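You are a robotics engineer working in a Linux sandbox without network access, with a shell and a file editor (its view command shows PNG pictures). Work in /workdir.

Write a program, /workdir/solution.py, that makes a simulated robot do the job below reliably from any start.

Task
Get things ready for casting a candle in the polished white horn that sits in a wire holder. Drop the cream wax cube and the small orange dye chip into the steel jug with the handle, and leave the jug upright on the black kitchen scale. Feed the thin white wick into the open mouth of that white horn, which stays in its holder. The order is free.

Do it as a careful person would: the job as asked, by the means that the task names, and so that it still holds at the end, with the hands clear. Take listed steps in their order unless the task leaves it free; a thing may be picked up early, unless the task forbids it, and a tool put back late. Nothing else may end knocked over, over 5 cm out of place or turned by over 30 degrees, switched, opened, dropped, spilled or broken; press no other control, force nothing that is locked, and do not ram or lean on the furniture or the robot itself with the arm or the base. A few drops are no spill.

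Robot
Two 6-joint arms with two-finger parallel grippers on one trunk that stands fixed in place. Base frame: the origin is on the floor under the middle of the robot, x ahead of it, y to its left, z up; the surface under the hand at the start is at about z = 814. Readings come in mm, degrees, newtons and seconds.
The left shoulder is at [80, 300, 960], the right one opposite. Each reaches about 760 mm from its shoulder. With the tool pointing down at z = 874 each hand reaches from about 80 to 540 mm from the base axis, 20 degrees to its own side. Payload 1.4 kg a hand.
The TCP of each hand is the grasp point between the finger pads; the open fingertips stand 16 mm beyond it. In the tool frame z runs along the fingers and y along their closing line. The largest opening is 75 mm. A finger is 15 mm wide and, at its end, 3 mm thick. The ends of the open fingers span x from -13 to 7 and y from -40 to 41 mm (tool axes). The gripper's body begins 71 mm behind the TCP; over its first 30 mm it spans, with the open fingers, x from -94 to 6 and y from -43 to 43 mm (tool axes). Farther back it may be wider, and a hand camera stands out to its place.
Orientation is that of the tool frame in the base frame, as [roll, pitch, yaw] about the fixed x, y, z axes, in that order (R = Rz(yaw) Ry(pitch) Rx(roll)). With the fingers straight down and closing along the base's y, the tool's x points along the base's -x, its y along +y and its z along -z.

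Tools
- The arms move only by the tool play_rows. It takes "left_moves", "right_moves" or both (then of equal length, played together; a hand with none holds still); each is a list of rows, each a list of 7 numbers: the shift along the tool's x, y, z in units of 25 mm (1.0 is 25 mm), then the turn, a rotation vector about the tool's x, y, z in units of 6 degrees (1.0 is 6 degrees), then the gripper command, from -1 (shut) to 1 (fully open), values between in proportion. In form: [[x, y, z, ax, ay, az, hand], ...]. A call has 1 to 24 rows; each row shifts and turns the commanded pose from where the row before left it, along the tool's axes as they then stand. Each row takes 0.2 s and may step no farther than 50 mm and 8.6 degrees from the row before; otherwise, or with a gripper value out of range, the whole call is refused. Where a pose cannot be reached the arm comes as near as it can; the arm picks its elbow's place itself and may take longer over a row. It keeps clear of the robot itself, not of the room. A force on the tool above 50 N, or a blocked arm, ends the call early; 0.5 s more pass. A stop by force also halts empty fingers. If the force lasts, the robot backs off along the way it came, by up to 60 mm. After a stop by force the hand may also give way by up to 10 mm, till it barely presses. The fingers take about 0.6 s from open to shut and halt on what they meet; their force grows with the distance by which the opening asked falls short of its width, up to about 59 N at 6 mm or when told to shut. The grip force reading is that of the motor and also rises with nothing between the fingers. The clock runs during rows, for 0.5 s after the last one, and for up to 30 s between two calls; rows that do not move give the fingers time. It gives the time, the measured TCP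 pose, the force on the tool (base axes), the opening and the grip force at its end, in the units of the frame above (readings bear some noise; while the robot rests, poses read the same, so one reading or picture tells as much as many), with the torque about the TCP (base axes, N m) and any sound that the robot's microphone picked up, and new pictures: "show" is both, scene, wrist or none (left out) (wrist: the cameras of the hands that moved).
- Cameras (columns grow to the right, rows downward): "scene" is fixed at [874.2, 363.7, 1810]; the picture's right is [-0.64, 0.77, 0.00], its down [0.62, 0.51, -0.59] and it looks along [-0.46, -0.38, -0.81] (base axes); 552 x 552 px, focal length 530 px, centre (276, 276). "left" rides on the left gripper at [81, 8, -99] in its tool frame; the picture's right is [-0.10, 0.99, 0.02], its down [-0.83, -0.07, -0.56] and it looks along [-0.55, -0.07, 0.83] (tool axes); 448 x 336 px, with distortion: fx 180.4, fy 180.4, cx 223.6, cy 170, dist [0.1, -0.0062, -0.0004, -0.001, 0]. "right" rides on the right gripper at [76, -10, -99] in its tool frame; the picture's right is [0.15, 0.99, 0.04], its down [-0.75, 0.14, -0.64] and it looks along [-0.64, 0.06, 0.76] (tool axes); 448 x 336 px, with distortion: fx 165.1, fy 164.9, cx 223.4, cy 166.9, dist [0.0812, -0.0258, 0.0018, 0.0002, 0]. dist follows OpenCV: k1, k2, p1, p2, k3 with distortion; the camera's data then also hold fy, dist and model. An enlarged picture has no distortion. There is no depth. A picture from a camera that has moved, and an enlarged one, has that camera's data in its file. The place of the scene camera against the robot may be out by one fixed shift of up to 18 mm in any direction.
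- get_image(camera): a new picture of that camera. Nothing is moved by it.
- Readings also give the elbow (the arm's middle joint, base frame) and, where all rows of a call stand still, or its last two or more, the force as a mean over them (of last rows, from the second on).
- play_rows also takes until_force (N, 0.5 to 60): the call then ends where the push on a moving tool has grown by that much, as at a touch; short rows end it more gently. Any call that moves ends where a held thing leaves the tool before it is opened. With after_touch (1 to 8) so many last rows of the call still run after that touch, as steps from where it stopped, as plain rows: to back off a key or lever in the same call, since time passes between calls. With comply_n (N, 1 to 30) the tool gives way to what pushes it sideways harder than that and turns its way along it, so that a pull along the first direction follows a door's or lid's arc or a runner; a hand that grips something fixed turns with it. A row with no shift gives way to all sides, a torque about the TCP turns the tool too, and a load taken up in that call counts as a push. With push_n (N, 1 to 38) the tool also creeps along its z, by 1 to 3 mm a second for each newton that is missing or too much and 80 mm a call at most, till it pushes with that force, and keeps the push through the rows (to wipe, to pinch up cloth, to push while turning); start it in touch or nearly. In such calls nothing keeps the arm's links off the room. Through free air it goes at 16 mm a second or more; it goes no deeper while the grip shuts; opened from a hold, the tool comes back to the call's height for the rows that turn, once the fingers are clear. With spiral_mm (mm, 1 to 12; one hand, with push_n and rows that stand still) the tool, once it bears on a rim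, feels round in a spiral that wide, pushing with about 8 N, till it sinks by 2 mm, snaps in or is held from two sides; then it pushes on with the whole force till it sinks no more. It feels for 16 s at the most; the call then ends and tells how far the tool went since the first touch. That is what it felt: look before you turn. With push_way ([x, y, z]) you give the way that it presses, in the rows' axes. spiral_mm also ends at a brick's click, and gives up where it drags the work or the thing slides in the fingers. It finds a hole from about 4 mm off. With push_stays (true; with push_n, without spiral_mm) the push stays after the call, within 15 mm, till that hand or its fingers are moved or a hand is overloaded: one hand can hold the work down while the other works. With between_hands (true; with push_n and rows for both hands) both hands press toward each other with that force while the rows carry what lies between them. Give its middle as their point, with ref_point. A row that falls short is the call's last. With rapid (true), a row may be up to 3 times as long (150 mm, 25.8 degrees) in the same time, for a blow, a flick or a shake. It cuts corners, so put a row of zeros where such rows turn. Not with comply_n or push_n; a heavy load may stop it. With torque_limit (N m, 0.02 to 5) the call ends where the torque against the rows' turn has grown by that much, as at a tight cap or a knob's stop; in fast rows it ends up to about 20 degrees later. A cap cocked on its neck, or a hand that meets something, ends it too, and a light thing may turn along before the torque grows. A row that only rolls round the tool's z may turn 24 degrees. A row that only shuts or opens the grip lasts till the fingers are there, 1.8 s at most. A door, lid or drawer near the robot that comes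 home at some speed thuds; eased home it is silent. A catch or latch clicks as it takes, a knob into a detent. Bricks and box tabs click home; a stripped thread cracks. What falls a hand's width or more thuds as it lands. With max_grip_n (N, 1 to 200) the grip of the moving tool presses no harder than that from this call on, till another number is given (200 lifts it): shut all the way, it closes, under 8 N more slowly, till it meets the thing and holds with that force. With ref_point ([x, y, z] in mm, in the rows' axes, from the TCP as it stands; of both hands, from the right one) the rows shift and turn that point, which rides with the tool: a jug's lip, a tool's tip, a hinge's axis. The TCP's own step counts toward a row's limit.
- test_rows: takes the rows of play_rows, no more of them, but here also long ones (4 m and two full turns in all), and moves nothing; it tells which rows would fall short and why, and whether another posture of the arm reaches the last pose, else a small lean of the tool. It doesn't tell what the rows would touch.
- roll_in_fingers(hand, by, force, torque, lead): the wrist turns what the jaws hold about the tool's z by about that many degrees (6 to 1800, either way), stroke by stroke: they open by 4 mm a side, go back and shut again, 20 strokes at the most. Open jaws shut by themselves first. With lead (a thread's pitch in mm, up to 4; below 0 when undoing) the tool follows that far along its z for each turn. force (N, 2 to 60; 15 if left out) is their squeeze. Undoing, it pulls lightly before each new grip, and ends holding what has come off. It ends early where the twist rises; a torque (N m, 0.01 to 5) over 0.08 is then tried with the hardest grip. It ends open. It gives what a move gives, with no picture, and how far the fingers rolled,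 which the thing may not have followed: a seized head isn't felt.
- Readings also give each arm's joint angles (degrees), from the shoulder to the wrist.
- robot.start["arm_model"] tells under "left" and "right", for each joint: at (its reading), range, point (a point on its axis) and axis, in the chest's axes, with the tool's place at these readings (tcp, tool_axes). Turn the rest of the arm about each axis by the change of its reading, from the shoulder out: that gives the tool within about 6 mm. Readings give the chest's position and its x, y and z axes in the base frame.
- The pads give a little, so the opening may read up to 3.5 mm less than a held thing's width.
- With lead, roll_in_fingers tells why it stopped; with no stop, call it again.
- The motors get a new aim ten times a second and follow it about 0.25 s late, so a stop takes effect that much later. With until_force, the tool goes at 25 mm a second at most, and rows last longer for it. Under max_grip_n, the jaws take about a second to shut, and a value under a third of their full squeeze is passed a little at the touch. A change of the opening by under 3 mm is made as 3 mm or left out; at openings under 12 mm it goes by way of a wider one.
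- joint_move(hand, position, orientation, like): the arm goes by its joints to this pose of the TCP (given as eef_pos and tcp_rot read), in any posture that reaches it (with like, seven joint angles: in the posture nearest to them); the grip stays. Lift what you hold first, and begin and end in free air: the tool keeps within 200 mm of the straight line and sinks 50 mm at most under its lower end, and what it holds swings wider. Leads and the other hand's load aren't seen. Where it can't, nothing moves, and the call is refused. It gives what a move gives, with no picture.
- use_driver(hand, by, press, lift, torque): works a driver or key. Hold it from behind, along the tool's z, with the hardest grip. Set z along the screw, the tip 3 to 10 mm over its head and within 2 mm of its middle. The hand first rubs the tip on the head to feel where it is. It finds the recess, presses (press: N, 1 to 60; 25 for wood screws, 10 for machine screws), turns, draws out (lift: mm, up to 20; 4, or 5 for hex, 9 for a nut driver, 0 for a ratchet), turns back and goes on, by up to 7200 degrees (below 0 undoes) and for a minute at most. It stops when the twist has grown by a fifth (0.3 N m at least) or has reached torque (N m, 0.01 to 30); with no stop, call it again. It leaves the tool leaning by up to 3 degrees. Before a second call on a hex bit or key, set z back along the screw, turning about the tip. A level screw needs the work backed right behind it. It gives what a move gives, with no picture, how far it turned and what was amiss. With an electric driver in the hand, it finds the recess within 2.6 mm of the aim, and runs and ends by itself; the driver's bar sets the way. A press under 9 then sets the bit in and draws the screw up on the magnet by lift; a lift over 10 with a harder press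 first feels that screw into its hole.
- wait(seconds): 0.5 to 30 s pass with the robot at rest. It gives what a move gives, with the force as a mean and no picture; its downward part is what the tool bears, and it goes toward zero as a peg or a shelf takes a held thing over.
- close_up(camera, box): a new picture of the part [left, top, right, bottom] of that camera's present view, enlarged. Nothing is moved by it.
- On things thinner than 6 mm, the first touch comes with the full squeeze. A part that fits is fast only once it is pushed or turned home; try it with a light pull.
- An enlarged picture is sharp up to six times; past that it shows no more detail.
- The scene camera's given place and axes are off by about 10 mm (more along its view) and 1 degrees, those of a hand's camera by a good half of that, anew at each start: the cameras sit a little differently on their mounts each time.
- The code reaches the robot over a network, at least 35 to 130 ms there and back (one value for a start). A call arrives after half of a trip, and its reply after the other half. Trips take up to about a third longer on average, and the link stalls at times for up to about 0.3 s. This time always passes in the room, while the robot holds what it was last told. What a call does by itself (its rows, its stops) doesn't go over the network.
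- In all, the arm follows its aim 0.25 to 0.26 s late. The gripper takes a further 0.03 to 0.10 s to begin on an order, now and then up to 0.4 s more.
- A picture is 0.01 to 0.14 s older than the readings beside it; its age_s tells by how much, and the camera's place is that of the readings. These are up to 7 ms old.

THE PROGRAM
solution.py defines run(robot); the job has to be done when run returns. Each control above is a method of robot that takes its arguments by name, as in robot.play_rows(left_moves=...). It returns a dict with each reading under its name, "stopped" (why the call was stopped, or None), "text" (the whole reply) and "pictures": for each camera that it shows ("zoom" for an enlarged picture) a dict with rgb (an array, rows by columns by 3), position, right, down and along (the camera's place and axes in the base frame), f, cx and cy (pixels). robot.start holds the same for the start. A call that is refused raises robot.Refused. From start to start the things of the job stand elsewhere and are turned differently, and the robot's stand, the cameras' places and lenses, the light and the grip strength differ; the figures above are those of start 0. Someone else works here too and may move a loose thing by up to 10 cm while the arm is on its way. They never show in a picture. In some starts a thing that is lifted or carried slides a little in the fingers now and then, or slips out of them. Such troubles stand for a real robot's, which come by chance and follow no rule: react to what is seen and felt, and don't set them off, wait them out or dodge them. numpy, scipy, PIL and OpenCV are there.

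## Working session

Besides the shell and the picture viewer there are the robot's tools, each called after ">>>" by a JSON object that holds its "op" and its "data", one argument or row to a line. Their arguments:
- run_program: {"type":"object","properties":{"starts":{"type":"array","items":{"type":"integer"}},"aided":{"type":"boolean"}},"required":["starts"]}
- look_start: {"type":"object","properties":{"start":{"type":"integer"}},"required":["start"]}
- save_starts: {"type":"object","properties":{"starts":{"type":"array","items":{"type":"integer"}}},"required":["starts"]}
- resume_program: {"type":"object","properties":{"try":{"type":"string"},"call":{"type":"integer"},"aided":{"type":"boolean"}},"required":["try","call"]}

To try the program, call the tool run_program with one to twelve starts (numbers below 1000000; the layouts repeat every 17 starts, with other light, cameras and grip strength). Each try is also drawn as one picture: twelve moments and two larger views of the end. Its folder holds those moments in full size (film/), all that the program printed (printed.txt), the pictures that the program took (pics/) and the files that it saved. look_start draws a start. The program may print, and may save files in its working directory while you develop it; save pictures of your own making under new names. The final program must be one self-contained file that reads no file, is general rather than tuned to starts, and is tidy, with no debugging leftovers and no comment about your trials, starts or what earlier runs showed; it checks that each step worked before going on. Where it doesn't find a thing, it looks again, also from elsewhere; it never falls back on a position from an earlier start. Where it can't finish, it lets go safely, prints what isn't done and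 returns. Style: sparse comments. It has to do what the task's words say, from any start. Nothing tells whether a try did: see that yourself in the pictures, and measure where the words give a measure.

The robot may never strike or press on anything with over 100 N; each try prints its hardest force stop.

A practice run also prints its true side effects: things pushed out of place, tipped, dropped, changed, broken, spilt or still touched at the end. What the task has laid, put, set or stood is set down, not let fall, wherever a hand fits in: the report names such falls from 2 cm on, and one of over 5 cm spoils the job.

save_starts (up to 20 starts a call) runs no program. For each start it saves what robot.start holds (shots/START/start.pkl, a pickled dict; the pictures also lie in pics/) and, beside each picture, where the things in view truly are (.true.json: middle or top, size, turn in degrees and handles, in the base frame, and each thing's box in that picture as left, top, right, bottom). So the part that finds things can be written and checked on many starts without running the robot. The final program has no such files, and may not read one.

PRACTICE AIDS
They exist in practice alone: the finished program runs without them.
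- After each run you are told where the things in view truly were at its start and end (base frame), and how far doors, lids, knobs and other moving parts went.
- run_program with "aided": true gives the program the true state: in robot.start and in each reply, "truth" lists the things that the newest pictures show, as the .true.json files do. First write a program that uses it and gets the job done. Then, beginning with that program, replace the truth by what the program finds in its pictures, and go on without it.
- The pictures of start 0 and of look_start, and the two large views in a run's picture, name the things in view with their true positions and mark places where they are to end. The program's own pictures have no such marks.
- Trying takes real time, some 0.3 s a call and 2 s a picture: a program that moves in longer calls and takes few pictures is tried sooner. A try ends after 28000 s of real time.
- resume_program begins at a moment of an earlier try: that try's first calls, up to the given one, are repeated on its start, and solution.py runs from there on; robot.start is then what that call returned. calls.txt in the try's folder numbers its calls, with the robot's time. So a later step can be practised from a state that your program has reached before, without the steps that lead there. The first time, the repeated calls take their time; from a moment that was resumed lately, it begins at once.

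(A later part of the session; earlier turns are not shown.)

```bash
cd /workdir && cat src/d_find.py src/e_room.py
```

```text
# ---------------------------------------------------------------- finding things

PALE, ORANGE, WARM, CREAM = (0.1, 0.5, 0.4), (1.0, -0.7, -0.3), (1.3, 0.2, -0.5), (-1.0, 2.0, 0.0)
BITS = {"wax cube": Thing(size=np.array([28.3, 28.3, 24.5]), mix=PALE, outline=CREAM, low=0.15, high=0.75),
        "dye chip": Thing(size=np.array([14.0, 14.0, 9.6]), mix=ORANGE, outline=ORANGE, low=0.08, high=0.45)}
WICK_LENGTH, JUG_HEIGHT, JUG_RIM, HORN_HEIGHT, HORN_LIP = 102.0, 125.0, 39.0, 228.0, 25.0
SCALE_SIZE = np.array([208.0, 160.0, 17.0])
JUG_HANDLE = np.array([[42, 0, -24], [60, 0, -20], [80, 0, -28], [87, 0, -47], [78, 0, -72], [50, 0, -88]], float)


def sharpest(views, point):
    """The sharpest picture of a point from each stance."""
    return list({v.stance: v for v in sorted(views, key=lambda v: v.f) if v.sees(point).mean() > 0.5}.values())


def plane_layers(images, grid, z, slope=0.2):
    """For each stance, its images as they would lie on the plane at z, and where that is seen."""
    layers = {}
    for view in sorted(images, key=lambda v: v.f):
        layer, seen = grid.lay(view, images[view], z, slope)
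        under, before = layers.get(view.stance, (0, False))
        layers[view.stance] = np.where(seen if layer.ndim == 2 else seen[..., None], layer, under), seen | before
    return layers


def overlay(images, grid, z, slope=0.2):
    total, count = np.zeros((2,) + grid.shape, np.float32)
    for layer, seen in plane_layers(images, grid, z, slope).values():
        total += layer
        count += seen
    return total / np.maximum(count, 1), count


def peaks(score, apart, most):
    top = (score == cv2.dilate(score, np.ones((2 * int(apart) + 1,) * 2))) & (score > max(0.35 * score.max(), 1e-4))
    return np.argwhere(top)[np.argsort(-score[top])][:most]


def climb(score, x, steps, rounds=9, tries=120):
    """Local search for the best x; score takes a batch."""
    dice = np.random.default_rng(0)
    x, steps = np.array(x, float), np.array(steps, float)
    mean = x
    for _ in range(rounds):
        batch = np.vstack([x, mean, mean + dice.normal(size=(tries, len(x))) * steps])
        values = score(batch)
        elite = batch[np.argsort(-values)[:tries // 10]]
        x, mean, steps = elite[0], elite[:tries // 20].mean(0), 0.3 * steps + 0.65 * elite.std(0)
    return x, float(values.max())


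def cross_section(view, image, points, along, width):
    """The image left of, on and right of curves through points, and where that is in sight."""
    uv = view.project(points)
    side = across(view.project(points + along) - uv) * width
    return (*sample(image, np.stack([uv + side, uv, uv - side])), sample(view.free, uv, cv2.INTER_NEAREST) > 0)


def thin_bright(view, mix, mm):
    size = view.pixel_mm(view.on_plane(view.c, 900.0)) if view.camera == "scene" else 400.0 / view.f
    image = blur(view.against_wood(mix), 0.6)
    return np.tanh(cv2.morphologyEx(image, cv2.MORPH_TOPHAT, disc(max(mm / size, 2))) ** 2 / 0.04)


class Ridges:
    """Scores curves in space by how well they lie on thin bright lines in the pictures."""

    def __init__(self, views, near, mix, mm, faint=0.15, darkest=-9.0):
        self.layers, self.faint = [], faint
        for view in sharpest(views, near):
            width = max(mm / float(view.pixel_mm(near).mean()), 1.8)
            self.layers.append((view, blur(np.maximum(view.against_wood(mix), darkest), width / 3.5), width))

    def each(self, points, along):
        out = []
        for view, image, width in self.layers:
            left, on, right, seen = cross_section(view, image, points, along, width)
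            ridge = on - (left + right) / 2 - 0.35 * abs(left - right)
            out.append((np.tanh(np.maximum(ridge, -0.02) / self.faint) * seen, seen))
        return np.array(out).reshape((-1, 2) + points.shape[:-1]).swapaxes(0, 1)

    def __call__(self, points, along):
        ridge, seen = self.each(points, along)
        return ridge.sum((0, -1)) / (seen.sum((0, -1)) + 0.3 * points.shape[-2])


class TableTop:
    def __init__(self, views, z):
        self.z, self.grid = z, Grid((160, -1100), (1300, 1100), 4.0)
        share, count = overlay({v: v.wood.astype(np.float32) for v in views}, self.grid, z)
        wood = cv2.morphologyEx(((share > 0.7) & (count > 1)).astype(np.uint8), cv2.MORPH_OPEN, disc(4))
        if not wood.any():
            raise Trouble("the table is not in sight")
        labels, _ = ndimage.label(cv2.dilate(wood, disc(8)))
        areas = np.bincount(labels[wood > 0])
        main = wood * (areas[labels] > 0.15 * areas.max())
        self.corners = self.grid.place(cv2.convexHull(cv2.findNonZero(main))[:, 0], z)[:, :2]

    def depth(self, points):
        """How far inside the table's edge the points are."""
        inward = across(self.corners - np.roll(self.corners, -1, 0))
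        return (np.asarray(points)[..., :2] @ inward.T - (self.corners * inward).sum(1)).min(-1)


def bit_likeness(view, kind):
    return np.clip((view.against_wood(kind.mix) - kind.low) / (kind.high - kind.low), 0, 1)


def stands_out(view, kind, bit):
    """Whether a block's top has the right colour, and what lies round it has not."""
    face = bit.at + lattice(span(0.3, 0.3), span(0.3, 0.3), [0.5]) * bit.size @ turn(2, bit.yaw).T
    ring = bit.at + (norm(bit.size) / 2 + 5) * level(np.arange(0.0, 360, 10)) @ view.T[:3, :3].T
    on, around = (sample(bit_likeness(view, kind), view.project(points)) for points in (face, ring))
    alike = ((around > 0.55 * on.mean()) & view.sees(ring)).mean()
    return min(on.mean() / 0.6, 1.0) * np.clip(1.2 - 2.5 * alike, 0.4, 1)


def fit_bit(views, kind, at, table):
    """Fits a block that stands on the table to its outline in the pictures."""
    layers = []
    for view in sharpest(views, at):
        width = max(2.2 / view.pixel_mm(at), 1.4)
        layers.append((view, blur(view.against_wood(kind.outline), width / 2), width))

    def score(batch):
        axes = np.stack([level(batch[:, 2]), level(batch[:, 2] + 90), np.tile(UP, (len(batch), 1))], 1)
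        half, along = axes * batch[:, 3:, None] / 2, np.hstack([axes, -axes])[:, :, None]
        centre = np.c_[batch[:, :2], table + batch[:, 5] / 2]
        total, weight = 0.0, 1e-6
        for view, image, width in layers:
            outward = np.cross(unit(centre - view.eye)[:, None], axes)
            middles = np.sign(outward @ axes.swapaxes(1, 2)) @ half
            edges = middles[:, :, None] + half[:, :, None] * span(0.7, 0.35)[:, None]
            points = centre[:, None, None] + np.hstack([edges, -edges])
            out, _, within, seen = cross_section(view, image, points, along, width)
            length = np.tile(norm(outward), 2)[..., None] / max(view.pixel_mm(at), 0.5)
            total += (np.tanh((within - out) / kind.high) * seen * length).sum((1, 2))
            weight += ((0.75 * seen + 0.25) * length).sum((1, 2))
        sizes = np.sort(batch[:, 3:]) / np.sort(kind.size)
        return total / weight - 0.5 * (sizes.mean(1) - 1) ** 2 - 2 * sizes.var(1)

    starts = np.array([np.r_[at[:2], yaw, kind.size] for yaw in range(0, 90, 10)])
    x, fit = climb(score, starts[score(starts).argmax()], [3, 3, 20, 1.0, 1.0, 1.2], 11)
    bit = Thing(at=np.r_[x[:2], table + x[5] / 2], yaw=x[2], size=x[3:])
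    bit.fit = fit * np.median([stands_out(view, kind, bit) for view, _, _ in layers] or [0])
    return bit


def best_of(things, least):
    return max((t for t in things if t and t.fit > least), key=lambda t: t.fit, default=None)


def find_bit(views, kind, grid, allowed, table, on_wood=True):
    z = table + 0.75 * kind.size[2]
    like, count = overlay({v: bit_likeness(v, kind) for v in views}, grid, z)
    wood, _ = overlay({v: v.wood.astype(np.float32) for v in views}, grid, table)
    r = kind.size[0] / 2 / grid.step
    around = cv2.blur(wood if on_wood else 1 - like, (int(2 * r + 24 / grid.step),) * 2)
    score = (blur(like ** 2, 0.45 * r) - blur(like ** 2, 1.6 * r)) * count / (count + 1) * allowed
    fits = []
    for i, j in peaks(score * np.minimum(around, 0.4), 2 * r, 7):
        fits.append(fit_bit(views, kind, grid.place((j, i), z), table))
        fits[-1].fit *= min(around[i, j] / (0.55 - 0.008 * kind.size[0]), 1.0)
    return fits


def wick_line(ridges, foot, tip, part=np.linspace(0.12, 0.95, 22)):
    along = (tip - foot)[..., None, :]
    return ridges(foot[..., None, :] + along * part[:, None], unit(along))


def fit_standing_wick(views, foot, enough=2.4):
    """Each camera may be out by a few millimetres, and one alone does not count for much."""
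    ridges = Ridges(views, foot + np.outer([30, 65, 90], UP), CREAM, 3.3, darkest=-0.1)
    moves = lattice(span(9, 0.75), span(9, 0.75), [0]).reshape(25, 25, 3)
    heights = WICK_LENGTH * np.r_[np.linspace(0.12, 0.95, 22), np.linspace(1.15, 1.35, 6), np.linspace(-0.35, -0.15, 6)]
    ridge, seen = ridges.each(foot + moves[:, :, None] + np.outer(heights, UP), UP)
    lines = ridge[..., :22].mean(-1) - np.maximum(ridge[..., 22:].mean(-1) - 0.1, 0)
    slack = -0.015 * norm(moves[None, 7:-7, 7:-7]) ** 2
    score = ndimage.grey_dilation(lines, structure=slack).sum(0) / max(seen[:, 12, 12, :22].mean(-1).sum(), enough)
    i, j = np.unravel_index((score - 0.001 * norm(moves) ** 2).argmax(), score.shape)
    return Thing(at=foot + moves[i, j], tip=foot + moves[i, j] + WICK_LENGTH * UP, upright=True, fit=score[i, j])


def find_standing_wick(views, grid, allowed, table):
    images = {v: cv2.dilate(thin_bright(v, PALE, 4.0), disc(1)) for v in views}
    layers = [overlay(images, grid, table + h) for h in range(12, 95, 13)]
    score = np.mean([np.sqrt(share * count / (count + 1)) for share, count in layers], 0) ** 2 * allowed
    return [fit_standing_wick(views, grid.place((j, i), table)) for i, j in peaks(score, 10 / grid.step, 5)]


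def fit_held_wick(views, tool, grip, end):
    """Where a wick has slid to in the fingers: its gripped point and its lower end, in the tool's axes."""
    turns, slides, length = span(50, 1.0), span(12, 0.75), norm(end - grip)
    way, aside = (level(heading((end - grip)[::-2]) + turns + a)[:, None, None, [1, 2, 0]] for a in (0, 90))
    starts = grip + aside * slides[:, None, None]
    cord, tab = (apply(tool, starts + way * at[:, None]) for at in (np.linspace(16, length - 6, 24), length + span(5, 1)))
    score = -0.03 * abs(turns)[:, None] ** 0.5 - 0.002 * slides ** 2
    for view in views:
        bright = Ridges([view], cord[50, 16], CREAM, 3.5, 0.08, -0.1).each(cord, way @ tool[:3, :3].T)[0]
        dark = Ridges([view], cord[50, 16], np.negative(PALE), 3.5).each(tab, aside @ tool[:3, :3].T)[0]
        side_on = abs(unit(view.eye - tool[:3, 3]) @ tool[:3, 1])
        match = bright.sum(0).mean(-1) ** 2 + 0.6 * (side_on > 0.75) * blur(dark.sum(0).max(-1), 1.5)
        slack = -0.015 * side_on ** 2 * (span(7, 1.0)[:, None] ** 2 + 0.5 * span(9, 0.75) ** 2)
        score = score + ndimage.grey_dilation(match, structure=slack) * np.clip(4 * side_on - 0.6, 0, 1)
    i, j = np.unravel_index(score.argmax(), score.shape)
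    return Thing(grip=starts[i, j, 0], end=starts[i, j, 0] + way[i, 0, 0] * length, fit=score[i, j])


def ring_spots(views, mix, grid, allowed, heights, radius, most):
    """Places where a thin bright level ring may lie."""
    images = {v: thin_bright(v, mix, 4.5) for v in views}
    r = norm(lattice(*[span(radius + 14, grid.step)] * 2))
    ring, halo = np.exp(-((r - radius) / 3.0) ** 2), np.exp(-((r - radius) / 9.0) ** 2)
    kernel = (ring / ring.sum() - 0.8 * halo / halo.sum()).reshape(int(len(r) ** 0.5), -1).astype(np.float32)
    scores = []
    for z in heights:
        share, count = overlay(images, grid, z, 0.1)
        scores.append(cv2.filter2D(np.minimum(share * count / (count + 1), 0.6) ** 2, -1, kernel) * allowed)
    scores = np.array(scores)
    return [grid.place((j, i), heights[scores[:, i, j].argmax()])
            for i, j in peaks(scores.max(0), 15 / grid.step, most)]


def jug_rim(batch):
    """Rims for rows of x, y, z, the handle's heading and radius."""
    around = np.arange(-177.0, 180, 6)
    spout = np.minimum(1 / np.cos(np.radians(np.maximum(38 - abs(around), 0))), 1.22)
    rim = level(batch[:, 3:4] + 180 + around) * (batch[:, 4:5] * spout)[..., None]
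    return batch[:, None, :3] + rim, unit(np.roll(rim, -1, 1) - np.roll(rim, 1, 1))


def fit_jug(views, at, yaw=0.0, radius=JUG_RIM, height=3.0, trust=0.0):
    near = at + radius * level(np.arange(0.0, 360, 60))
    rough, fine = Ridges(views, near, PALE, 6.0), Ridges(views, near, PALE, 3.5)
    x, _ = climb(lambda b: rough(*jug_rim(b)), np.r_[at, yaw, radius], [3, 3, height, 0, height / 3], 8)
    turned = x + np.outer(np.arange(0, 360, 6), np.eye(5)[3])
    handles = x[:3] + level(turned[:, 3:4]) * JUG_HANDLE[1:5, :1] + JUG_HANDLE[1:5, 2:] * UP
    wood = [sample(np.float32(v.wood) * v.free, v.project(handles)).mean(1) for v in sharpest(views, near)]
    score = rough(*jug_rim(turned)) - 0.15 * sum(wood) / max(len(wood), 1) + trust * level(turned[:, 3]) @ level(yaw)
    x = turned[score.argmax()]
    x, fit = climb(lambda b: fine(*jug_rim(b)), x, [1.5, 1.5, height / 2, 6, height / 4], 8)
    return Thing(at=x[:3], yaw=wrap(x[3]), radius=x[4], fit=fit)


def find_jug(views, grid, allowed, table):
    heights = table + JUG_HEIGHT + np.arange(-12, 32, 4.0)
    return [fit_jug(views, at) for at in ring_spots(views, PALE, grid, allowed, heights, JUG_RIM, 3)]


def fit_mouth(views, at, reach=5.0):
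    """Fits the lip of the horn and the outline of its upper end."""
    around, down = level(np.arange(0.0, 360, 12)), -np.arange(4.0, 40, 5)[:, None] * UP
    views, x = sharpest(views, at - [[0, 0, 0], [0, 0, 20]]), np.r_[at, HORN_LIP]
    for mm, steps in ((6.0, [reach, reach, reach, 0.3]), (1.6, [2, 2, 2, 0.6])):
        widths = [max(mm / v.pixel_mm(at), 1.0) for v in views]
        images = [blur(v.against_wood(WARM), w / 2) for v, w in zip(views, widths)]

        def score(batch):
            centre, lip, total, weight = batch[:, None, :3], batch[:, 3:, None], np.zeros(len(batch)), 60.0
            for view, image, width in zip(views, images, widths):
                away = level(heading(at - view.eye))
                far, side = around[around @ away > 0], np.cross(away, UP)
                points = np.hstack([(lip - 2.2) * around, (lip + 2.2) * far, (lip + 2) * side + down,
                                    down - (lip + 2) * side])
                along = np.vstack([np.cross(around, UP), np.cross(UP, far), 0 * down + UP, 0 * down - UP])
                out, _, within, seen = cross_section(view, image, centre + points, along, width)
                trust = seen * np.clip(1.2 / view.pixel_mm(at), 0.3, 1.5)
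                total += (np.tanh(np.maximum(within - out, -0.03) / 0.2) * trust).sum(1)
                weight += trust.sum(1)
            stray = norm(batch[:, :3] - at) / reach
            return total / weight - 0.003 * (batch[:, 3] - HORN_LIP) ** 2 - 0.005 * stray ** 2

        x, fit = climb(score, x, steps, 8)
    return Thing(at=x[:3], radius=x[3], fit=fit)


def find_mouth(views, grid, allowed, table):
    pale = {v: np.clip(v.against_wood(PALE) / 0.25, 0, 1) for v in views}
    layers = [overlay(pale, grid, table + HORN_HEIGHT - d, 0.1) for d in (15, 25, 35, 70, 85)]
    body = np.mean([share * count / (count + 1) * (count > 2) for share, count in layers], 0) ** 3
    score = (blur(body, 8 / grid.step) - blur(body, 40 / grid.step)) * allowed
    fits = [fit_mouth(views, grid.place((j, i), table + HORN_HEIGHT), 8.0) for i, j in peaks(score, 30 / grid.step, 4)]
    for mouth in fits:
        below = mouth.at + lattice([-10, 0, 10], [-10, 0, 10], [-15, -30, -45, -70])
        mouth.fit *= np.median([np.median(sample(pale[v], v.project(below))) for v in sharpest(views, below)] or [0.0])
    return fits


def scale_outline(inset=0.0):
    long, wide = SCALE_SIZE[:2] / 2 - inset
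    points = [(long * s, y, 0) for s in (1, -1) for y in span(56, 8)]
    points += [(x, wide * s, 0) for s in (1, -1) for x in span(80, 8)]
    along = [(0, s, 0) for s in (1, -1) for _ in span(56, 8)] + [(-s, 0, 0) for s in (1, -1) for _ in span(80, 8)]
    return np.array(points), np.array(along, float)


def fit_scale(views, at, yaw, lit=1.0):
    outline, along = scale_outline()
    x = np.r_[at[:2], yaw, 1.0]
    for mm, steps in ((9.0, [5, 5, 3, 0.02]), (4.0, [2, 2, 1, 0.01])):
        layers = []
        for view in sharpest(views, at + outline @ turn(2, yaw).T):
            width = max(mm / view.pixel_mm(at), 1.5)
            layers.append((view, blur(view.wood.astype(np.float32), width / 2), width))

        def score(batch):
            axes = np.stack([level(batch[:, 2]), level(batch[:, 2] + 90)], 1)
            points = np.c_[batch[:, :2], np.full(len(batch), at[2])][:, None] + outline[:, :2] @ axes * batch[:, 3:, None]
            ways = along[:, :2] @ axes
            total, weight = np.zeros(len(batch)), 0.3 * len(outline)
            for view, image, width in layers:
                facing = (np.cross(ways, UP) * (view.eye - points)).sum(2) > 0
                out, _, within, seen = cross_section(view, image, points - 10 * facing[..., None] * UP, ways, width)
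                total += ((out - within) * seen).sum(1)
                weight += seen.sum(1)
            return total / weight

        x, fit = climb(score, x, steps, 7, 80)
    return scale_at(np.r_[x[:2], at[2]], x[2], fit, lit)


def scale_at(centre, yaw, fit, lit):
    return Thing(at=centre, yaw=wrap(yaw), pan=centre + 17 * level(yaw), lit=lit, fit=fit * lit)


def by_display(views, scale):
    """Tells the scale's ends apart by its lit display."""
    lit = []
    for yaw in (scale.yaw, scale.yaw + 180):
        display = scale.at + lattice([-86, -80, -74], span(24, 6), [0]) @ turn(2, yaw).T
        lit.append(np.median([np.percentile(sample(v.tone, v.project(display)), 70)
                              - np.median(sample(v.tone, v.project(display + 32 * level(yaw))))
                              for v in sharpest(views, display)] or [0.0]))
    return scale_at(scale.at, scale.yaw + 180 * np.argmax(lit), scale.fit, np.clip(max(lit) / 0.4, 0.3, 1))


def find_scale(views, grid, allowed, table):
    z = table + SCALE_SIZE[2]
    black = {v: (~v.wood * np.where(v.against_wood((1, 0, 0)) < -0.1, 1.0, 0.4)).astype(np.float32) for v in views}
    share, _ = overlay(black, grid, z)
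    offsets = span(150, grid.step)
    xy = lattice(offsets, offsets).reshape(len(offsets), -1, 2)
    yaws, scores = np.arange(-90, 90, 7.5), []
    for yaw in yaws:
        beyond = (abs(xy @ turn(2, yaw)[:2, :2]) - SCALE_SIZE[:2] / 2).max(2)
        within, border = beyond < -4, (beyond > 8) & (beyond < 28)
        scores.append(cv2.filter2D(share, -1, np.float32(within / within.sum() - border / border.sum())) * allowed)
    scores = np.array(scores)
    return [by_display(views, fit_scale(views, grid.place((j, i), z), yaws[scores[:, i, j].argmax()]))
            for i, j in peaks(scores.max(0), 60 / grid.step, 2)]


LEAST_FIT = {"wax cube": 0.33, "dye chip": 0.33, "wick": 0.56, "jug": 0.32, "horn": 0.24, "scale": 0.28}


def candidates(name, views, top, scale=None, near=None, reach=130):
    """Fits of a thing anywhere on the table, or within reach of a place."""
    step = 4.0 if name == "scale" else 2.0
    if near is None:
        grid = Grid(WORK_LOW, WORK_HIGH, step)
        allowed = top.depth(grid.xy) > 0
    else:
        grid = Grid(near - reach - 38 * step, near + reach + 38 * step, step)
        allowed = (top.depth(grid.xy) > 0) & (norm(grid.xy - near[:2]) < reach)
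    if name in BITS:
        found = find_bit(views, BITS[name], grid, allowed, top.z)
        if scale:
            allowed &= box_distance(grid.points(scale.at[2]), scale.at, scale.yaw, SCALE_SIZE) < 0
            found += find_bit(views, BITS[name], grid, allowed, scale.at[2], on_wood=False)
        return found
    finder = {"wick": find_standing_wick, "jug": find_jug, "horn": find_mouth, "scale": find_scale}[name]
    return finder(views, grid, allowed, top.z)


def refit(name, views, thing):
    """Fits a thing anew where it was last seen."""
    if name in BITS:
        return fit_bit(views, BITS[name], thing.at, thing.at[2] - thing.size[2] / 2)
    if name == "wick":
        return fit_standing_wick(views, thing.at, 1.7)
    if name == "jug":
        return fit_jug(views, thing.at, thing.yaw, thing.radius, 1.5 * (len(views) > 2), 0.04)
    return fit_mouth(views, thing.at, 3.0) if name == "horn" else fit_scale(views, thing.at, thing.yaw, thing.lit)


# ---------------------------------------------------------------- what is in the way

def middle_value(layers, seen):
    ranked = np.sort(np.where(seen[..., None], layers, 9.0), 0)
    return np.take_along_axis(ranked, (np.maximum(seen.sum(0) - 1, 0) // 2)[None, ..., None], 0)[0]


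def bare_table(views, top, flat):
    """For each stance, a map of the top: 1 where something hides it, 2 where it shows."""
    images = {v: blur(v.against_wood(), max(v.f / (900 if v.camera == "scene" else 330), 0.3)) for v in views}
    by_stance = plane_layers(images, top.grid, top.z)
    layers, seen = (np.array(part) for part in zip(*by_stance.values()))
    seen &= top.depth(top.grid.xy) > 0
    for limit in (0.5, 0.3):
        usual = middle_value(layers, seen)
        for layer, sight in zip(layers, seen):
            near = np.float32(sight & (norm(layer - usual) < limit))
            layer -= cv2.blur((layer - usual) * near[..., None], (51, 51)) / (cv2.blur(near, (51, 51)) + 0.02)[..., None]
    usual = middle_value(layers, seen)
    light = (layers - usual).mean(-1)
    same = seen & (np.hypot(light / 0.2, norm(layers - usual - light[..., None]) / 0.1) < 1)
    shade = usual.mean(-1)
    wood = (abs(shade) < 0.45) & (norm(usual - shade[..., None]) < 0.2)
    same &= flat | (cv2.morphologyEx(np.uint8(wood), cv2.MORPH_CLOSE, disc(2)) > 0)
    return dict(zip(by_stance, np.uint8(seen) + (same & (same.sum(0) > 1))))


def relief(views, grid, top, scale):
    """Heights of what stands on the table: the space through which no camera sees the bare top."""
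    flat = box_distance(top.grid.points(scale.at[2]), scale.at, scale.yaw, SCALE_SIZE) < 0 if scale else False
    maps, heights = bare_table(views, top, flat), np.arange(0.0, 260, grid.step)
    filled = [np.zeros(grid.shape)]
    for height in heights[1:]:
        points, votes, shows = grid.points(top.z + height), 0, 0
        for stance, sight in maps.items():
            eye, weight = stance.T[:3, 3], 2 if stance.camera == "scene" else 1
            if eye[2] > top.z + height + 20:
                behind = eye + (points - eye) * (eye[2] - top.z) / (eye[2] - top.z - height)
                code = sample(sight, top.grid.cell(behind), cv2.INTER_NEAREST)
                votes, shows = votes + weight * (code > 0), shows + weight * (code > 1)
        solid = np.uint8((votes >= 3) & (shows <= 0.26 * votes) & (top.depth(grid.xy) > 0))
        solid = cv2.dilate(cv2.morphologyEx(solid, cv2.MORPH_OPEN, disc(1)), disc(1))
        filled.append(np.where(solid, 1.0, -0.6))
    return heights[np.cumsum(filled, 0).argmax(0)]


def jug_frame(jug):
    return frame(turn(2, jug.yaw), jug.at)


def jug_balls():
    foot = np.c_[41 * level(np.arange(0.0, 360, 24)) + (8 - JUG_HEIGHT) * UP, np.full(15, 8.0)]
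    return np.vstack([foot, [[0, 0, -20, 44], [0, 0, -50, 46], [0, 0, -76, 49]], np.c_[JUG_HANDLE, np.full(6, 11.0)]])


def wick_balls(foot, tip):
    return np.c_[np.linspace(foot, tip, 9), np.r_[7.0, np.full(8, 2.0)]]


def thing_distance(name, thing, points):
    if name in BITS:
        return box_distance(points, thing.at, thing.yaw, thing.size)
    if name == "scale":
        return box_distance(points, thing.at - SCALE_SIZE[2] / 2 * UP, thing.yaw, SCALE_SIZE)
    if name == "wick":
        return rod_distance(points, np.array([thing.at, thing.tip])) - 4
    if name == "jug":
        p = apply(inverse(jug_frame(thing)), points)
        wall = norm(p[..., :2]) - thing.radius + np.clip(p[..., 2], -100, 0) / 10
        return np.min([np.hypot(wall, np.maximum(p[..., 2], 0)) - 1, norm(p + [43, 0, 4]) - 6,
                       rod_distance(p, JUG_HANDLE) - 8], 0)
    out, above = norm((points - thing.at)[..., :2]), points[..., 2] - thing.at[2]
    return np.minimum(np.hypot(out - thing.radius, np.maximum(above, 0)) - 2,
                      np.hypot(np.maximum(out - 42, 0), np.maximum(above + 42, 0)))


class Room:
    """The things of the job, each by its shape, and everything else as a field of distances."""

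    def __init__(self):
        self.top, self.field, self.things = None, None, {}
        self.grid = Grid(WORK_LOW, WORK_HIGH, 5.0)

    def chart(self, views):
        heights = relief(views, self.grid, self.top, self.things.get("scale"))
        for name, thing in self.things.items():
            out = norm(self.grid.xy - thing.at[:2])
            if name == "horn":
                heights = np.minimum(heights, np.where(out < 62, 25, np.where(out < 130, HORN_HEIGHT - 40, 999)))
            elif name == "jug":
                heights[(out < 78) | (thing_distance(name, thing, self.grid.points(thing.at[2] - 30)) < 22)] = 0
            else:
                heights[thing_distance(name, thing, self.grid.points(self.top.z + 3)) < 14] = 0
        levels = np.arange(0, 300, self.grid.step)
        free = levels >= heights[..., None]
        free[0, 0, 0] = False
        self.field = (ndimage.distance_transform_edt(free) - ndimage.distance_transform_edt(~free)) * self.grid.step

    def distance(self, points, without=()):
        cells = (points - np.r_[self.grid.low, self.top.z]) / self.grid.step
        within = np.clip(cells, 0, np.array(self.field.shape) - 1)
        least = ndimage.map_coordinates(self.field, np.moveaxis(within, -1, 0), order=1)
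        least += norm(cells - within) * self.grid.step
        for name, thing in self.things.items():
            if name not in without:
                least = np.minimum(least, thing_distance(name, thing, points))
        return least

    def hide_tall_things(self, view, name, point):
        """Blanks out the jug and the horn where they stand between a camera and a point."""
        ring = level(np.arange(0.0, 360, 30))
        for other, upper, lower, height in (("jug", 39, 48, JUG_HEIGHT), ("horn", 26, 18, 80)):
            thing = self.things.get(other)
            if thing and other != name and (point is None or norm(thing.at - view.eye) < norm(point - view.eye)):
                view.hide(apply(inverse(view.T), thing.at + np.vstack([upper * ring, lower * ring - height * UP])), 0)
        return view
```

```bash
cd /workdir && cat src/f_rig.py src/g_plan.py
```

```text
# ---------------------------------------------------------------- moving and looking

FRICTION = np.array([0.17, 0.58, 0.42, 0.42, 0.3, 0.3])
SAG = np.array([0, 0.0021, 0.0037, 0.014, 0.014, 0])


def sag(hand, q):
    """Degrees by which the soft joints give way to a jug."""
    axes, pivots, T = joint_axes(hand, q)
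    return (axes * np.cross(T[:3, 3] - pivots, -UP)).sum(1) * SAG


def stretch(hand, path):
    """How far the tool has gone at each point of a path, turns counted as length."""
    poses = [forward(hand, q) for q in path]
    steps = [max(norm(b[:3, 3] - a[:3, 3]), 250 * np.linalg.norm(b[:3, :3] - a[:3, :3])) for a, b in zip(poses, poses[1:])]
    return np.r_[0, np.cumsum(np.array(steps) + 1e-6)]


def between(path, marks, at):
    return np.array([np.interp(at, marks, column) for column in np.transpose(path)]).T


def evenly(hand, path, step):
    path = between(path, np.arange(len(path)), np.linspace(0, len(path) - 1, 3 * len(path) - 2))
    marks = stretch(hand, path)
    return between(path, marks, np.linspace(0, marks[-1], int(marks[-1] / step) + 2))


def rows_between(a, b, grip):
    step = to_twist(inverse(a) @ b)
    if norm(step[:3]) > 48 or norm(step[3:]) > 8.3:
        half = a @ from_twist(step / 2)
        return rows_between(a, half, grip) + rows_between(half, b, grip)
    return [[*map(float, step / [25, 25, 25, 6, 6, 6]), grip]]


class Arm:
    """Where an arm is meant to be, and the lead that its command needs against friction and load."""

    def __init__(self, hand, q):
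        self.hand, self.grip, self.weight, self.trail = hand, 1.0, 0.0, []
        self.rest_at(q)

    def rest_at(self, q):
        self.goal, self.command = q, forward(self.hand, q)
        self.push, self.trim = np.zeros(6), np.zeros(6)

    def rows_to(self, q, weight):
        self.push = np.clip(self.push + 3 * (q - self.goal), -FRICTION, FRICTION)
        self.trim *= np.exp(-abs(q - self.goal).max() / (150 if weight else 12))
        if weight < self.weight:
            self.trim *= weight / self.weight
        aim = np.clip(q + self.push + self.trim - weight * sag(self.hand, q), JOINT_LOW - 1, JOINT_HIGH + 1)
        self.trail.append(self.goal)
        before, self.command, self.goal, self.weight = self.command, forward(self.hand, aim), q, weight
        return rows_between(before, self.command, self.grip)


class Rig:
    def __init__(self, robot):
        self.robot, self.now, self.cal = robot, robot.start, Calibration(robot.start)
        self.arms = {hand: Arm(hand, joints_of(self.now, hand)) for hand in HANDS}
        self.finders = {camera: View(picture, camera, self.now) for camera, picture in self.now["pictures"].items()}

    def joints(self, hand):
        return joints_of(self.now, hand)

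    def tool(self, hand):
        return self.cal.tool(hand, self.joints(hand))

    def goal(self, hand):
        return self.cal.tool(hand, self.arms[hand].goal)

    def opening(self, hand):
        return self.now[hand + "_opening"]

    def play(self, rows, **options):
        count = max(map(len, rows.values()))
        rows = {h: r + [[0.0] * 6 + r[-1][6:]] * (count - len(r)) for h, r in rows.items()}
        for first in range(0, count, 24):
            self.now = self.robot.play_rows(**{h + "_moves": r[first:first + 24] for h, r in rows.items()}, **options)
            if self.now["stopped"]:
                for hand in rows:
                    self.arms[hand].rest_at(self.joints(hand))
                    self.arms[hand].weight = 0.0
                raise Trouble(self.now["stopped"])

    def follow(self, paths, speed=32.0, weight=None):
        """Moves the arms through joint paths, easing in and out; speed is in mm a row."""
        paths = {h: evenly(h, [self.arms[h].goal, *path], speed / 4) for h, path in paths.items()}
        steps = max(len(path) for path in paths.values()) / 4
        calls = int(steps / 20) + 1
        count = int(np.ceil(steps / calls))
        pace = np.r_[0.3, 0.7, np.ones(count - 2), 0.7, 0.3] if count > 2 else np.ones(count + 1)
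        first = {hand: self.arms[hand].weight for hand in paths}
        for call in range(calls):
            at, rows = (call + np.cumsum(pace) / pace.sum()) / calls, {}
            for hand, path in paths.items():
                weights = first[hand] + at * (0 if weight is None else weight - first[hand])
                points = between(path, np.linspace(0, 1, len(path)), at)
                rows[hand] = [row for q, w in zip(points, weights) for row in self.arms[hand].rows_to(q, w)]
            self.play(rows)
            for hand in paths:
                if norm(self.tool(hand)[:3, 3] - self.goal(hand)[:3, 3]) > 35:
                    self.arms[hand].goal = self.joints(hand)
                    raise Trouble("something holds the arm back")

    def line(self, hand, T, speed=14.0, weight=None):
        start = self.goal(hand)
        way = to_twist(inverse(start) @ T)
        path = [self.cal.joints(hand, start @ from_twist(way * t), -1.0) for t in np.linspace(0.2, 1, 5)]
        if path[-1] is None:
            raise Trouble("a pose is out of reach")
        self.follow({hand: [q for q in path if q is not None]}, speed, weight)

    def settle(self, hand, point=(0, 0, 8), within=2.0, tries=3):
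        """Trims the command till a point of the tool is where it is meant to be; returns the miss."""
        arm = self.arms[hand]
        for attempt in range(tries + 1):
            miss = apply(self.goal(hand), point) - apply(self.tool(hand), point)
            if norm(miss) < within or attempt == tries:
                return miss
            axes, pivots, T = joint_axes(hand, self.joints(hand))
            J = np.vstack([np.radians(np.cross(axes, apply(T, point) - pivots)).T, 2 * axes.T])
            step = np.linalg.solve(J.T @ J + 0.5 * np.eye(6), J[:3].T @ miss)
            arm.trim += 0.8 * step
            arm.push = np.clip(arm.push + 2 * step, -FRICTION, FRICTION)
            self.play({hand: arm.rows_to(arm.goal, arm.weight) + arm.rows_to(arm.goal, arm.weight)})

    def set_opening(self, hand, mm):
        self.arms[hand].grip = float(np.clip(2 * mm / WIDEST - 1, -1, 1))

    def jaws(self, hand, mm, **options):
        self.set_opening(hand, mm)
        self.play({hand: [[0.0] * 6 + [self.arms[hand].grip]] * 2}, **options)
        return self.opening(hand)

    def picture(self, camera, box=None):
        reply = self.robot.close_up(camera=camera, box=box) if box else self.robot.get_image(camera=camera)
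        view = View(reply["pictures"]["zoom" if box else camera], camera, self.now, bool(box))
        self.cal.add(view)
        return view

    def viewfinder(self, camera, **moved):
        """What a camera would have in sight now, or with an arm moved to other joint angles."""
        view = self.finders[camera]
        view.joints, view.opening = {h: self.joints(h) for h in HANDS}, {h: self.opening(h) for h in HANDS}
        for hand, q in moved.items():
            view.joints[hand], view.opening[hand] = q, WIDEST
        if camera == "scene":
            view.T = view.given @ from_twist(self.cal.x[1:7])
        else:
            view.T = self.cal.tool(camera, view.joints[camera]) @ self.cal.camera_on_tool(camera)
        self.cal.hide_robot(view)
        return view

    def zoom(self, camera, point, radius):
        """An enlarged picture of a ball in the room."""
        view = self.viewfinder(camera)
        dist = self.robot.start["pictures"][camera].get("dist")
        k1, k2 = (0, 0) if dist is None else dist[:2]
        xy = (view.project(point) - view.c) / view.f
        r = min(xy @ xy, 2.5)
        share = np.clip(2 * radius * np.sqrt(1 + r / 2) / view.pixel_mm(point) / view.size[1], 1 / 6, 1.0)
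        half = share * view.size / 2
        middle = np.clip(view.c + view.f * xy * (1 + k1 * r + k2 * r * r), half, view.size - half)
        return self.picture(camera, [int(round(edge)) for edge in (*(middle - half), *(middle + half))])


# ---------------------------------------------------------------- choosing grips and ways

def finger_balls():
    balls = []
    for z in (14, 7, 0, -8, -17, -28, -40, -54):
        thick, back = (np.interp(-z, -FINGER[:, 0], FINGER[:, k]) for k in (1, 2))
        r = max(thick / 2, 2.0)
        balls += [(x, s * r, z, r) for s in (1, -1) for x in np.linspace(back + r, FINGER_FACE - r, 3 + (z < 1))]
    return np.array(balls)


FINGER_BALLS = finger_balls()
BODY_BALLS = np.vstack([lattice([-76, -44, -12], [-40, -14, 14, 40], [-83], [20]),
                        [[-44, 0, -122, 38], [20, 0, -118, 12], [50, 0, -116, 12]]])
DRAWN_UP = np.array([0.0, 0.0, 68.0, 82.0, 0.0, 0.0])
WICK_GRIP, RIM_GRIP, JUG_TAPER = np.array([0.0, 0.0, 4.0]), np.array([0.0, 0.0, 6.0]), 4.5


def perch(hand, swing, tilt, out, yaw):
    """The highest pose at a place over the table; angles count toward the hand's own side."""
    place = (arm_root(hand) + out * level(SIDE[hand] * swing)) * [1, 1, 0]
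    poses = (frame(tool_axes(SIDE[hand] * yaw, tilt), place + z * UP) for z in range(1250, 900, -5))
    return next(q for q in (solve_arm(hand, T) for T in poses) if q is not None)


def placed(R, point, at):
    """The pose with axes R that brings a point of the tool to a place."""
    return frame(R, at - R @ point)


def carried(balls, T):
    return np.c_[apply(T, balls[:, :3]), balls[:, 3]]


def strain(path):
    slack = np.minimum(np.array(path) - JOINT_LOW, JOINT_HIGH - np.array(path)).min(0)
    return 0.3 * np.maximum([8, 8, 20, 6, 15, 10] - slack, 0).sum()


def crowding(room, want):
    return 30 * (max(want - room, 0) / want) ** 2 + 4 * max(4 - room, 0)


class Planner:
    def __init__(self, rig, room):
        self.rig, self.room, self.cal = rig, room, rig.cal

    def balls(self, hand, path, opening, load=None):
        """Balls that fill an arm along a path: first those that may come down to the table, then the rest."""
        low = FINGER_BALLS + np.outer(np.sign(FINGER_BALLS[:, 1]), [0, opening / 2, 0, 0])
        low = low if load is None else np.vstack([load, low])
        on_tool = np.vstack([low, BODY_BALLS, np.r_[self.cal.mount[hand][:3, 3] + [7, 0, -9], 22]])
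        out = []
        for q in path:
            chain, T = arm_chain(hand, q + self.cal.offsets(hand, q))
            links = between(chain, np.arange(4), np.r_[0.6, 0.8, np.linspace(1, 2, 8), 2.5, 3])
            out.append(np.vstack([carried(on_tool, T), np.c_[links, np.full(len(links), 38.0)]]))
        return np.array(out) + np.r_[self.cal.root_shift(hand), 0], len(low)

    def clearance(self, hand, path, opening, without=(), load=None):
        balls, low = self.balls(hand, path, opening, load)
        room = self.room.distance(balls[..., :3], without)
        over_table = balls[..., 2] - self.room.top.z + 30 * (np.arange(balls.shape[1]) < low)
        other = self.balls(OTHER[hand], [self.rig.arms[OTHER[hand]].goal], WIDEST)[0][0, ::3]
        apart = (norm(balls[:, ::2, None, :3] - other[:, :3]) - other[:, 3] - balls[:, ::2, 3:]).min((1, 2))
        return np.minimum((np.minimum(room, over_table) - balls[..., 3]).min(1), apart - 15)

    def cheapest(self, options, without=(), want=24.0):
        """The option whose poses are best reached with most room around the arm."""
        reachable, best = [], None
        for option in options:
            option.path = []
            for T in option.poses:
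                option.path.append(self.cal.joints(option.hand, T, 2.0))
                if option.path[-1] is None:
                    break
            else:
                option.cost += strain(option.path)
                reachable.append(option)
        for option in sorted(reachable, key=lambda o: o.cost):
            if best and option.cost >= best.cost:
                break
            option.room = self.clearance(option.hand, option.path, option.opening, without,
                                         getattr(option, "load", None)).min()
            option.cost += crowding(option.room, want)
            if option.room > -2 and (not best or option.cost < best.cost):
                best = option
        return best

    def route(self, hand, goal, opening, load=None):
        """Waypoints through free air, raised or drawn in as far as needed."""
        def detours(q):
            drawn = np.r_[q[0], DRAWN_UP[1:]]
            return [q, q - [0, 7, 0, 0, 0, 0], q - [0, 18, 0, 0, 0, 0], (q + drawn) / 2, drawn]

        start, best = self.rig.arms[hand].goal, (np.inf, None)
        ways = [evenly(hand, [start, a, b, goal], 18.0) for a in detours(start) for b in detours(goal)]
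        for way in sorted(ways, key=len):
            if len(way) >= best[0]:
                break
            room = self.clearance(hand, way, opening, (), load)
            cost = len(way) + (np.maximum(40 - room, 0) ** 2 / 80 + 4 * np.maximum(12 - room, 0)).sum()
            if load is not None:
                over = self.room.top.depth([self.cal.tool(hand, q)[:3, 3] for q in way])
                cost += np.clip(1 - over / 110, 0, 1.5).sum() * 4
            best = min(best, (cost, way), key=lambda pair: pair[0])
        return best[1][1:]

    def drop(self, hand, jug, point, opening):
        options, toward = [], heading(jug.at - arm_root(hand))
        for off, tilt, depth in lattice(span(45, 15), np.arange(10, 80, 6), [6, -6, -16]):
            T = placed(tool_axes(toward + off, tilt), point, jug.at - depth * UP)
            options.append(Thing(hand=hand, poses=[T, shifted(T, 25 * UP), shifted(T, 60 * UP)], opening=opening,
                                 cost=0.03 * abs(off) + 0.12 * abs(tilt - 22) + 0.6 * (6 - depth)))
        return self.cheapest(options, want=11.0)

    def bit_grip(self, name):
        bit, options = self.room.things[name], []
        for hand in HANDS:
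            drop = self.drop(hand, self.room.things["jug"], np.array([0, 0, 8.0]), bit.size[1] + 10)
            toward, height = heading(bit.at - arm_root(hand)), bit.size[2]
            for face, skew, tilt, lean in lattice(range(4), [0, -14, 14], np.arange(0, 46, 7.5), [0, -14, 14]):
                yaw, width = bit.yaw + 90 * face + skew, bit.size[int(face + 1) % 2]
                if not drop or abs(wrap(yaw - toward)) > 105:
                    continue
                for gap in (12, 6):
                    opening = width * (1 + abs(skew) / 70) + 2 * gap
                    T = placed(tool_axes(yaw, tilt, lean), [tilt / 12 - height / 12, 0, 16 - 0.45 * height], bit.at)
                    tips = apply(T, lattice([-7, 7], [-opening / 2, opening / 2], [FINGER_TIP]))
                    T[2, 3] += bit.at[2] - height / 3 - 1 - tips[:, 2].min()
                    cost = (drop.cost + 0.03 * abs(wrap(yaw - toward)) + 0.12 * abs(tilt - 10) + 0.4 * abs(skew)
                            + 9 * abs(lean) / height + 12 - gap)
                    options.append(Thing(hand=hand, poses=[shifted(T, z * UP) for z in (0, height + 14, 65, 95)],
                                         opening=opening, width=width, cost=cost))
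        return self.cheapest(options, (name,))

    def feed(self, hand, grip, end):
        """Poses that lead the lower end of a held wick into the horn, deepest first."""
        mouth, options = self.room.things["horn"].at, []
        toward, length = heading(mouth - arm_root(hand)), norm(end - grip)
        for off, tilt in lattice(span(40, 10), np.arange(30, 112, 4)):
            R = tool_axes(toward + off, tilt)
            way = R @ unit(end - grip)
            slant = np.degrees(np.arccos(np.clip(-way[2], -1, 1)))
            for above in (21, 28, 36) if slant < 42 else ():
                sunk = min(length + above / way[2], 30 / max(norm(way[:2]), 0.01))
                entry = mouth - 0.55 * sunk * way * [1, 1, 0]
                places = [entry + sunk * way, mouth - 12 * UP, mouth + 14 * UP, mouth + 36 * UP]
                wish = unit(level(toward) * 0.2 - UP)
                cost = 0.04 * abs(off) + 25 * norm(way - wish) + 0.25 * max(62 - sunk, 0)
                if sunk > 18:
                    options.append(Thing(hand=hand, poses=[placed(R, end, p) for p in places], opening=16, cost=cost))
        return self.cheapest(options, ("wick",), 11.0)

    def wick_grip(self):
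        wick, options, feeds = self.room.things["wick"], [], {}
        at = wick.tip + 17 * unit(wick.at - wick.tip)
        for hand in HANDS:
            toward = heading(at - arm_root(hand))
            for tilt, off, opening in lattice(np.arange(36, 72, 5.5), span(60, 10), [40, 26]):
                R = tool_axes(toward + off, tilt)
                T = placed(R, WICK_GRIP, at)
                if (hand, tilt) not in feeds:
                    feeds[hand, tilt] = self.feed(hand, WICK_GRIP, apply(inverse(T), wick.at))
                if feeds[hand, tilt]:
                    back = -level(toward + off)
                    ways = (0, 60 * UP, 22 * back + 20 * UP, 40 * back + 75 * UP)
                    options.append(Thing(hand=hand, poses=[shifted(T, ways[k]) for k in (0, 2, 1, 3)], opening=opening,
                                         cost=feeds[hand, tilt].cost + 0.04 * abs(off) + 0.3 * (40 - opening)))
        return self.cheapest(options, ("wick",))

    def setting(self, hand, side, tilt, rim, radius):
        """The best pose to hold a jug by one side of its rim when that is at a place."""
        options, toward = [], heading(rim - arm_root(hand))
        for yaw in toward + span(40, 10):
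            T = placed(tool_axes(yaw, tilt, side * JUG_TAPER), RIM_GRIP, rim + radius * level(yaw + 90 * side) - 12 * UP)
            options.append(Thing(hand=hand, poses=[T, shifted(T, 45 * UP)], opening=30, cost=0.03 * abs(yaw - toward)))
        return self.cheapest(options, ("jug",))

    def jug_grip(self, spot):
        """A pinch on the rim from which the jug can be stood on a spot."""
        jug, options, settings = self.room.things["jug"], [], {}
        for hand in HANDS:
            toward = heading(jug.at - arm_root(hand))
            for around, half, side, tilt in lattice(np.arange(34, 140, 8), [1, -1], [1, -1], np.arange(12, 70, 6)):
                yaw = half * around - 90 * side
                off = wrap(jug.yaw + yaw - toward)
                if abs(off) > 85:
                    continue
                if (hand, side, tilt) not in settings:
                    settings[hand, side, tilt] = self.setting(hand, side, tilt, spot + JUG_HEIGHT * UP, jug.radius)
                if settings[hand, side, tilt]:
                    pinch = jug.radius * level(half * around) - 12 * UP
                    T = jug_frame(jug) @ placed(tool_axes(yaw, tilt, side * JUG_TAPER), RIM_GRIP, pinch)
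                    cost = settings[hand, side, tilt].cost + 0.04 * abs(off) + 0.2 * abs(tilt - 20) + 0.06 * abs(around - 80)
                    options.append(Thing(hand=hand, poses=[shifted(T, z * UP) for z in (0, 40, 20, 70)], opening=30, cost=cost))
        return self.cheapest(options, want=11.0)

    def carry(self, hand, hold, rim):
        """A low way for the jug, which sits in the tool at hold, to over the place of its rim."""
        start, options = self.rig.goal(hand) @ hold, []
        load, way = carried(jug_balls(), hold), (rim - start[:3, 3]) * [1, 1, 0]
        facing = heading(self.rig.goal(hand)[:3, 1]) - 90
        t = np.linspace(0, 1, int(norm(way) / 25) + 3)
        for off, bow, lift in lattice(span(40, 20), span(120, 40), [42, 60, 90, 170]):
            swing = wrap(heading(rim - arm_root(hand)) + off - facing)
            places = start[:3, 3] + np.outer(t, way) + np.outer(4 * t * (1 - t), bow * np.cross(UP, unit(way)))
            places[:, 2] = self.room.top.z + JUG_HEIGHT + lift
            poses = [frame(turn(2, heading(start[:, 0]) + swing * s), p) @ inverse(hold) for s, p in zip(t, places)]
            edge = np.maximum(90 - self.room.top.depth(places), 0).mean()
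            options.append(Thing(hand=hand, poses=poses, opening=8, load=load,
                                 cost=0.03 * abs(off) + 0.04 * abs(bow) + 0.25 * (lift - 42) + 0.5 * edge))
        return self.cheapest(options, ("scale",), 26.0)

    def relay_spots(self):
        """Free places on the table on the way from the jug to the scale, the nearest to the scale first."""
        jug, pan = self.room.things["jug"].at, self.room.things["scale"].pan
        spots = Grid(WORK_LOW, WORK_HIGH, 20.0).points(self.room.top.z).reshape(-1, 3)
        foot = spots[:, None] + np.vstack([30 * level(np.arange(0.0, 360, 45)), [0, 0, 0]]) + 5 * UP
        free = (self.room.distance(foot, ("jug",)).min(1) > 35) & (self.room.top.depth(spots) > 100)
        spots = spots[free & (norm((spots - pan)[:, :2]) < norm((jug - pan)[:2]) - 60)]
        return spots[np.argsort(norm(spots - pan) + 0.7 * norm(spots - jug))][:15:5]

    def jug_move(self):
        """A grip that brings the jug to the scale or, failing that, to a place on the way."""
        for relay in [None, *self.relay_spots()]:
            grip = self.jug_grip(self.room.things["scale"].pan if relay is None else relay)
            if grip:
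                grip.relay = relay
                return grip
        return None
```

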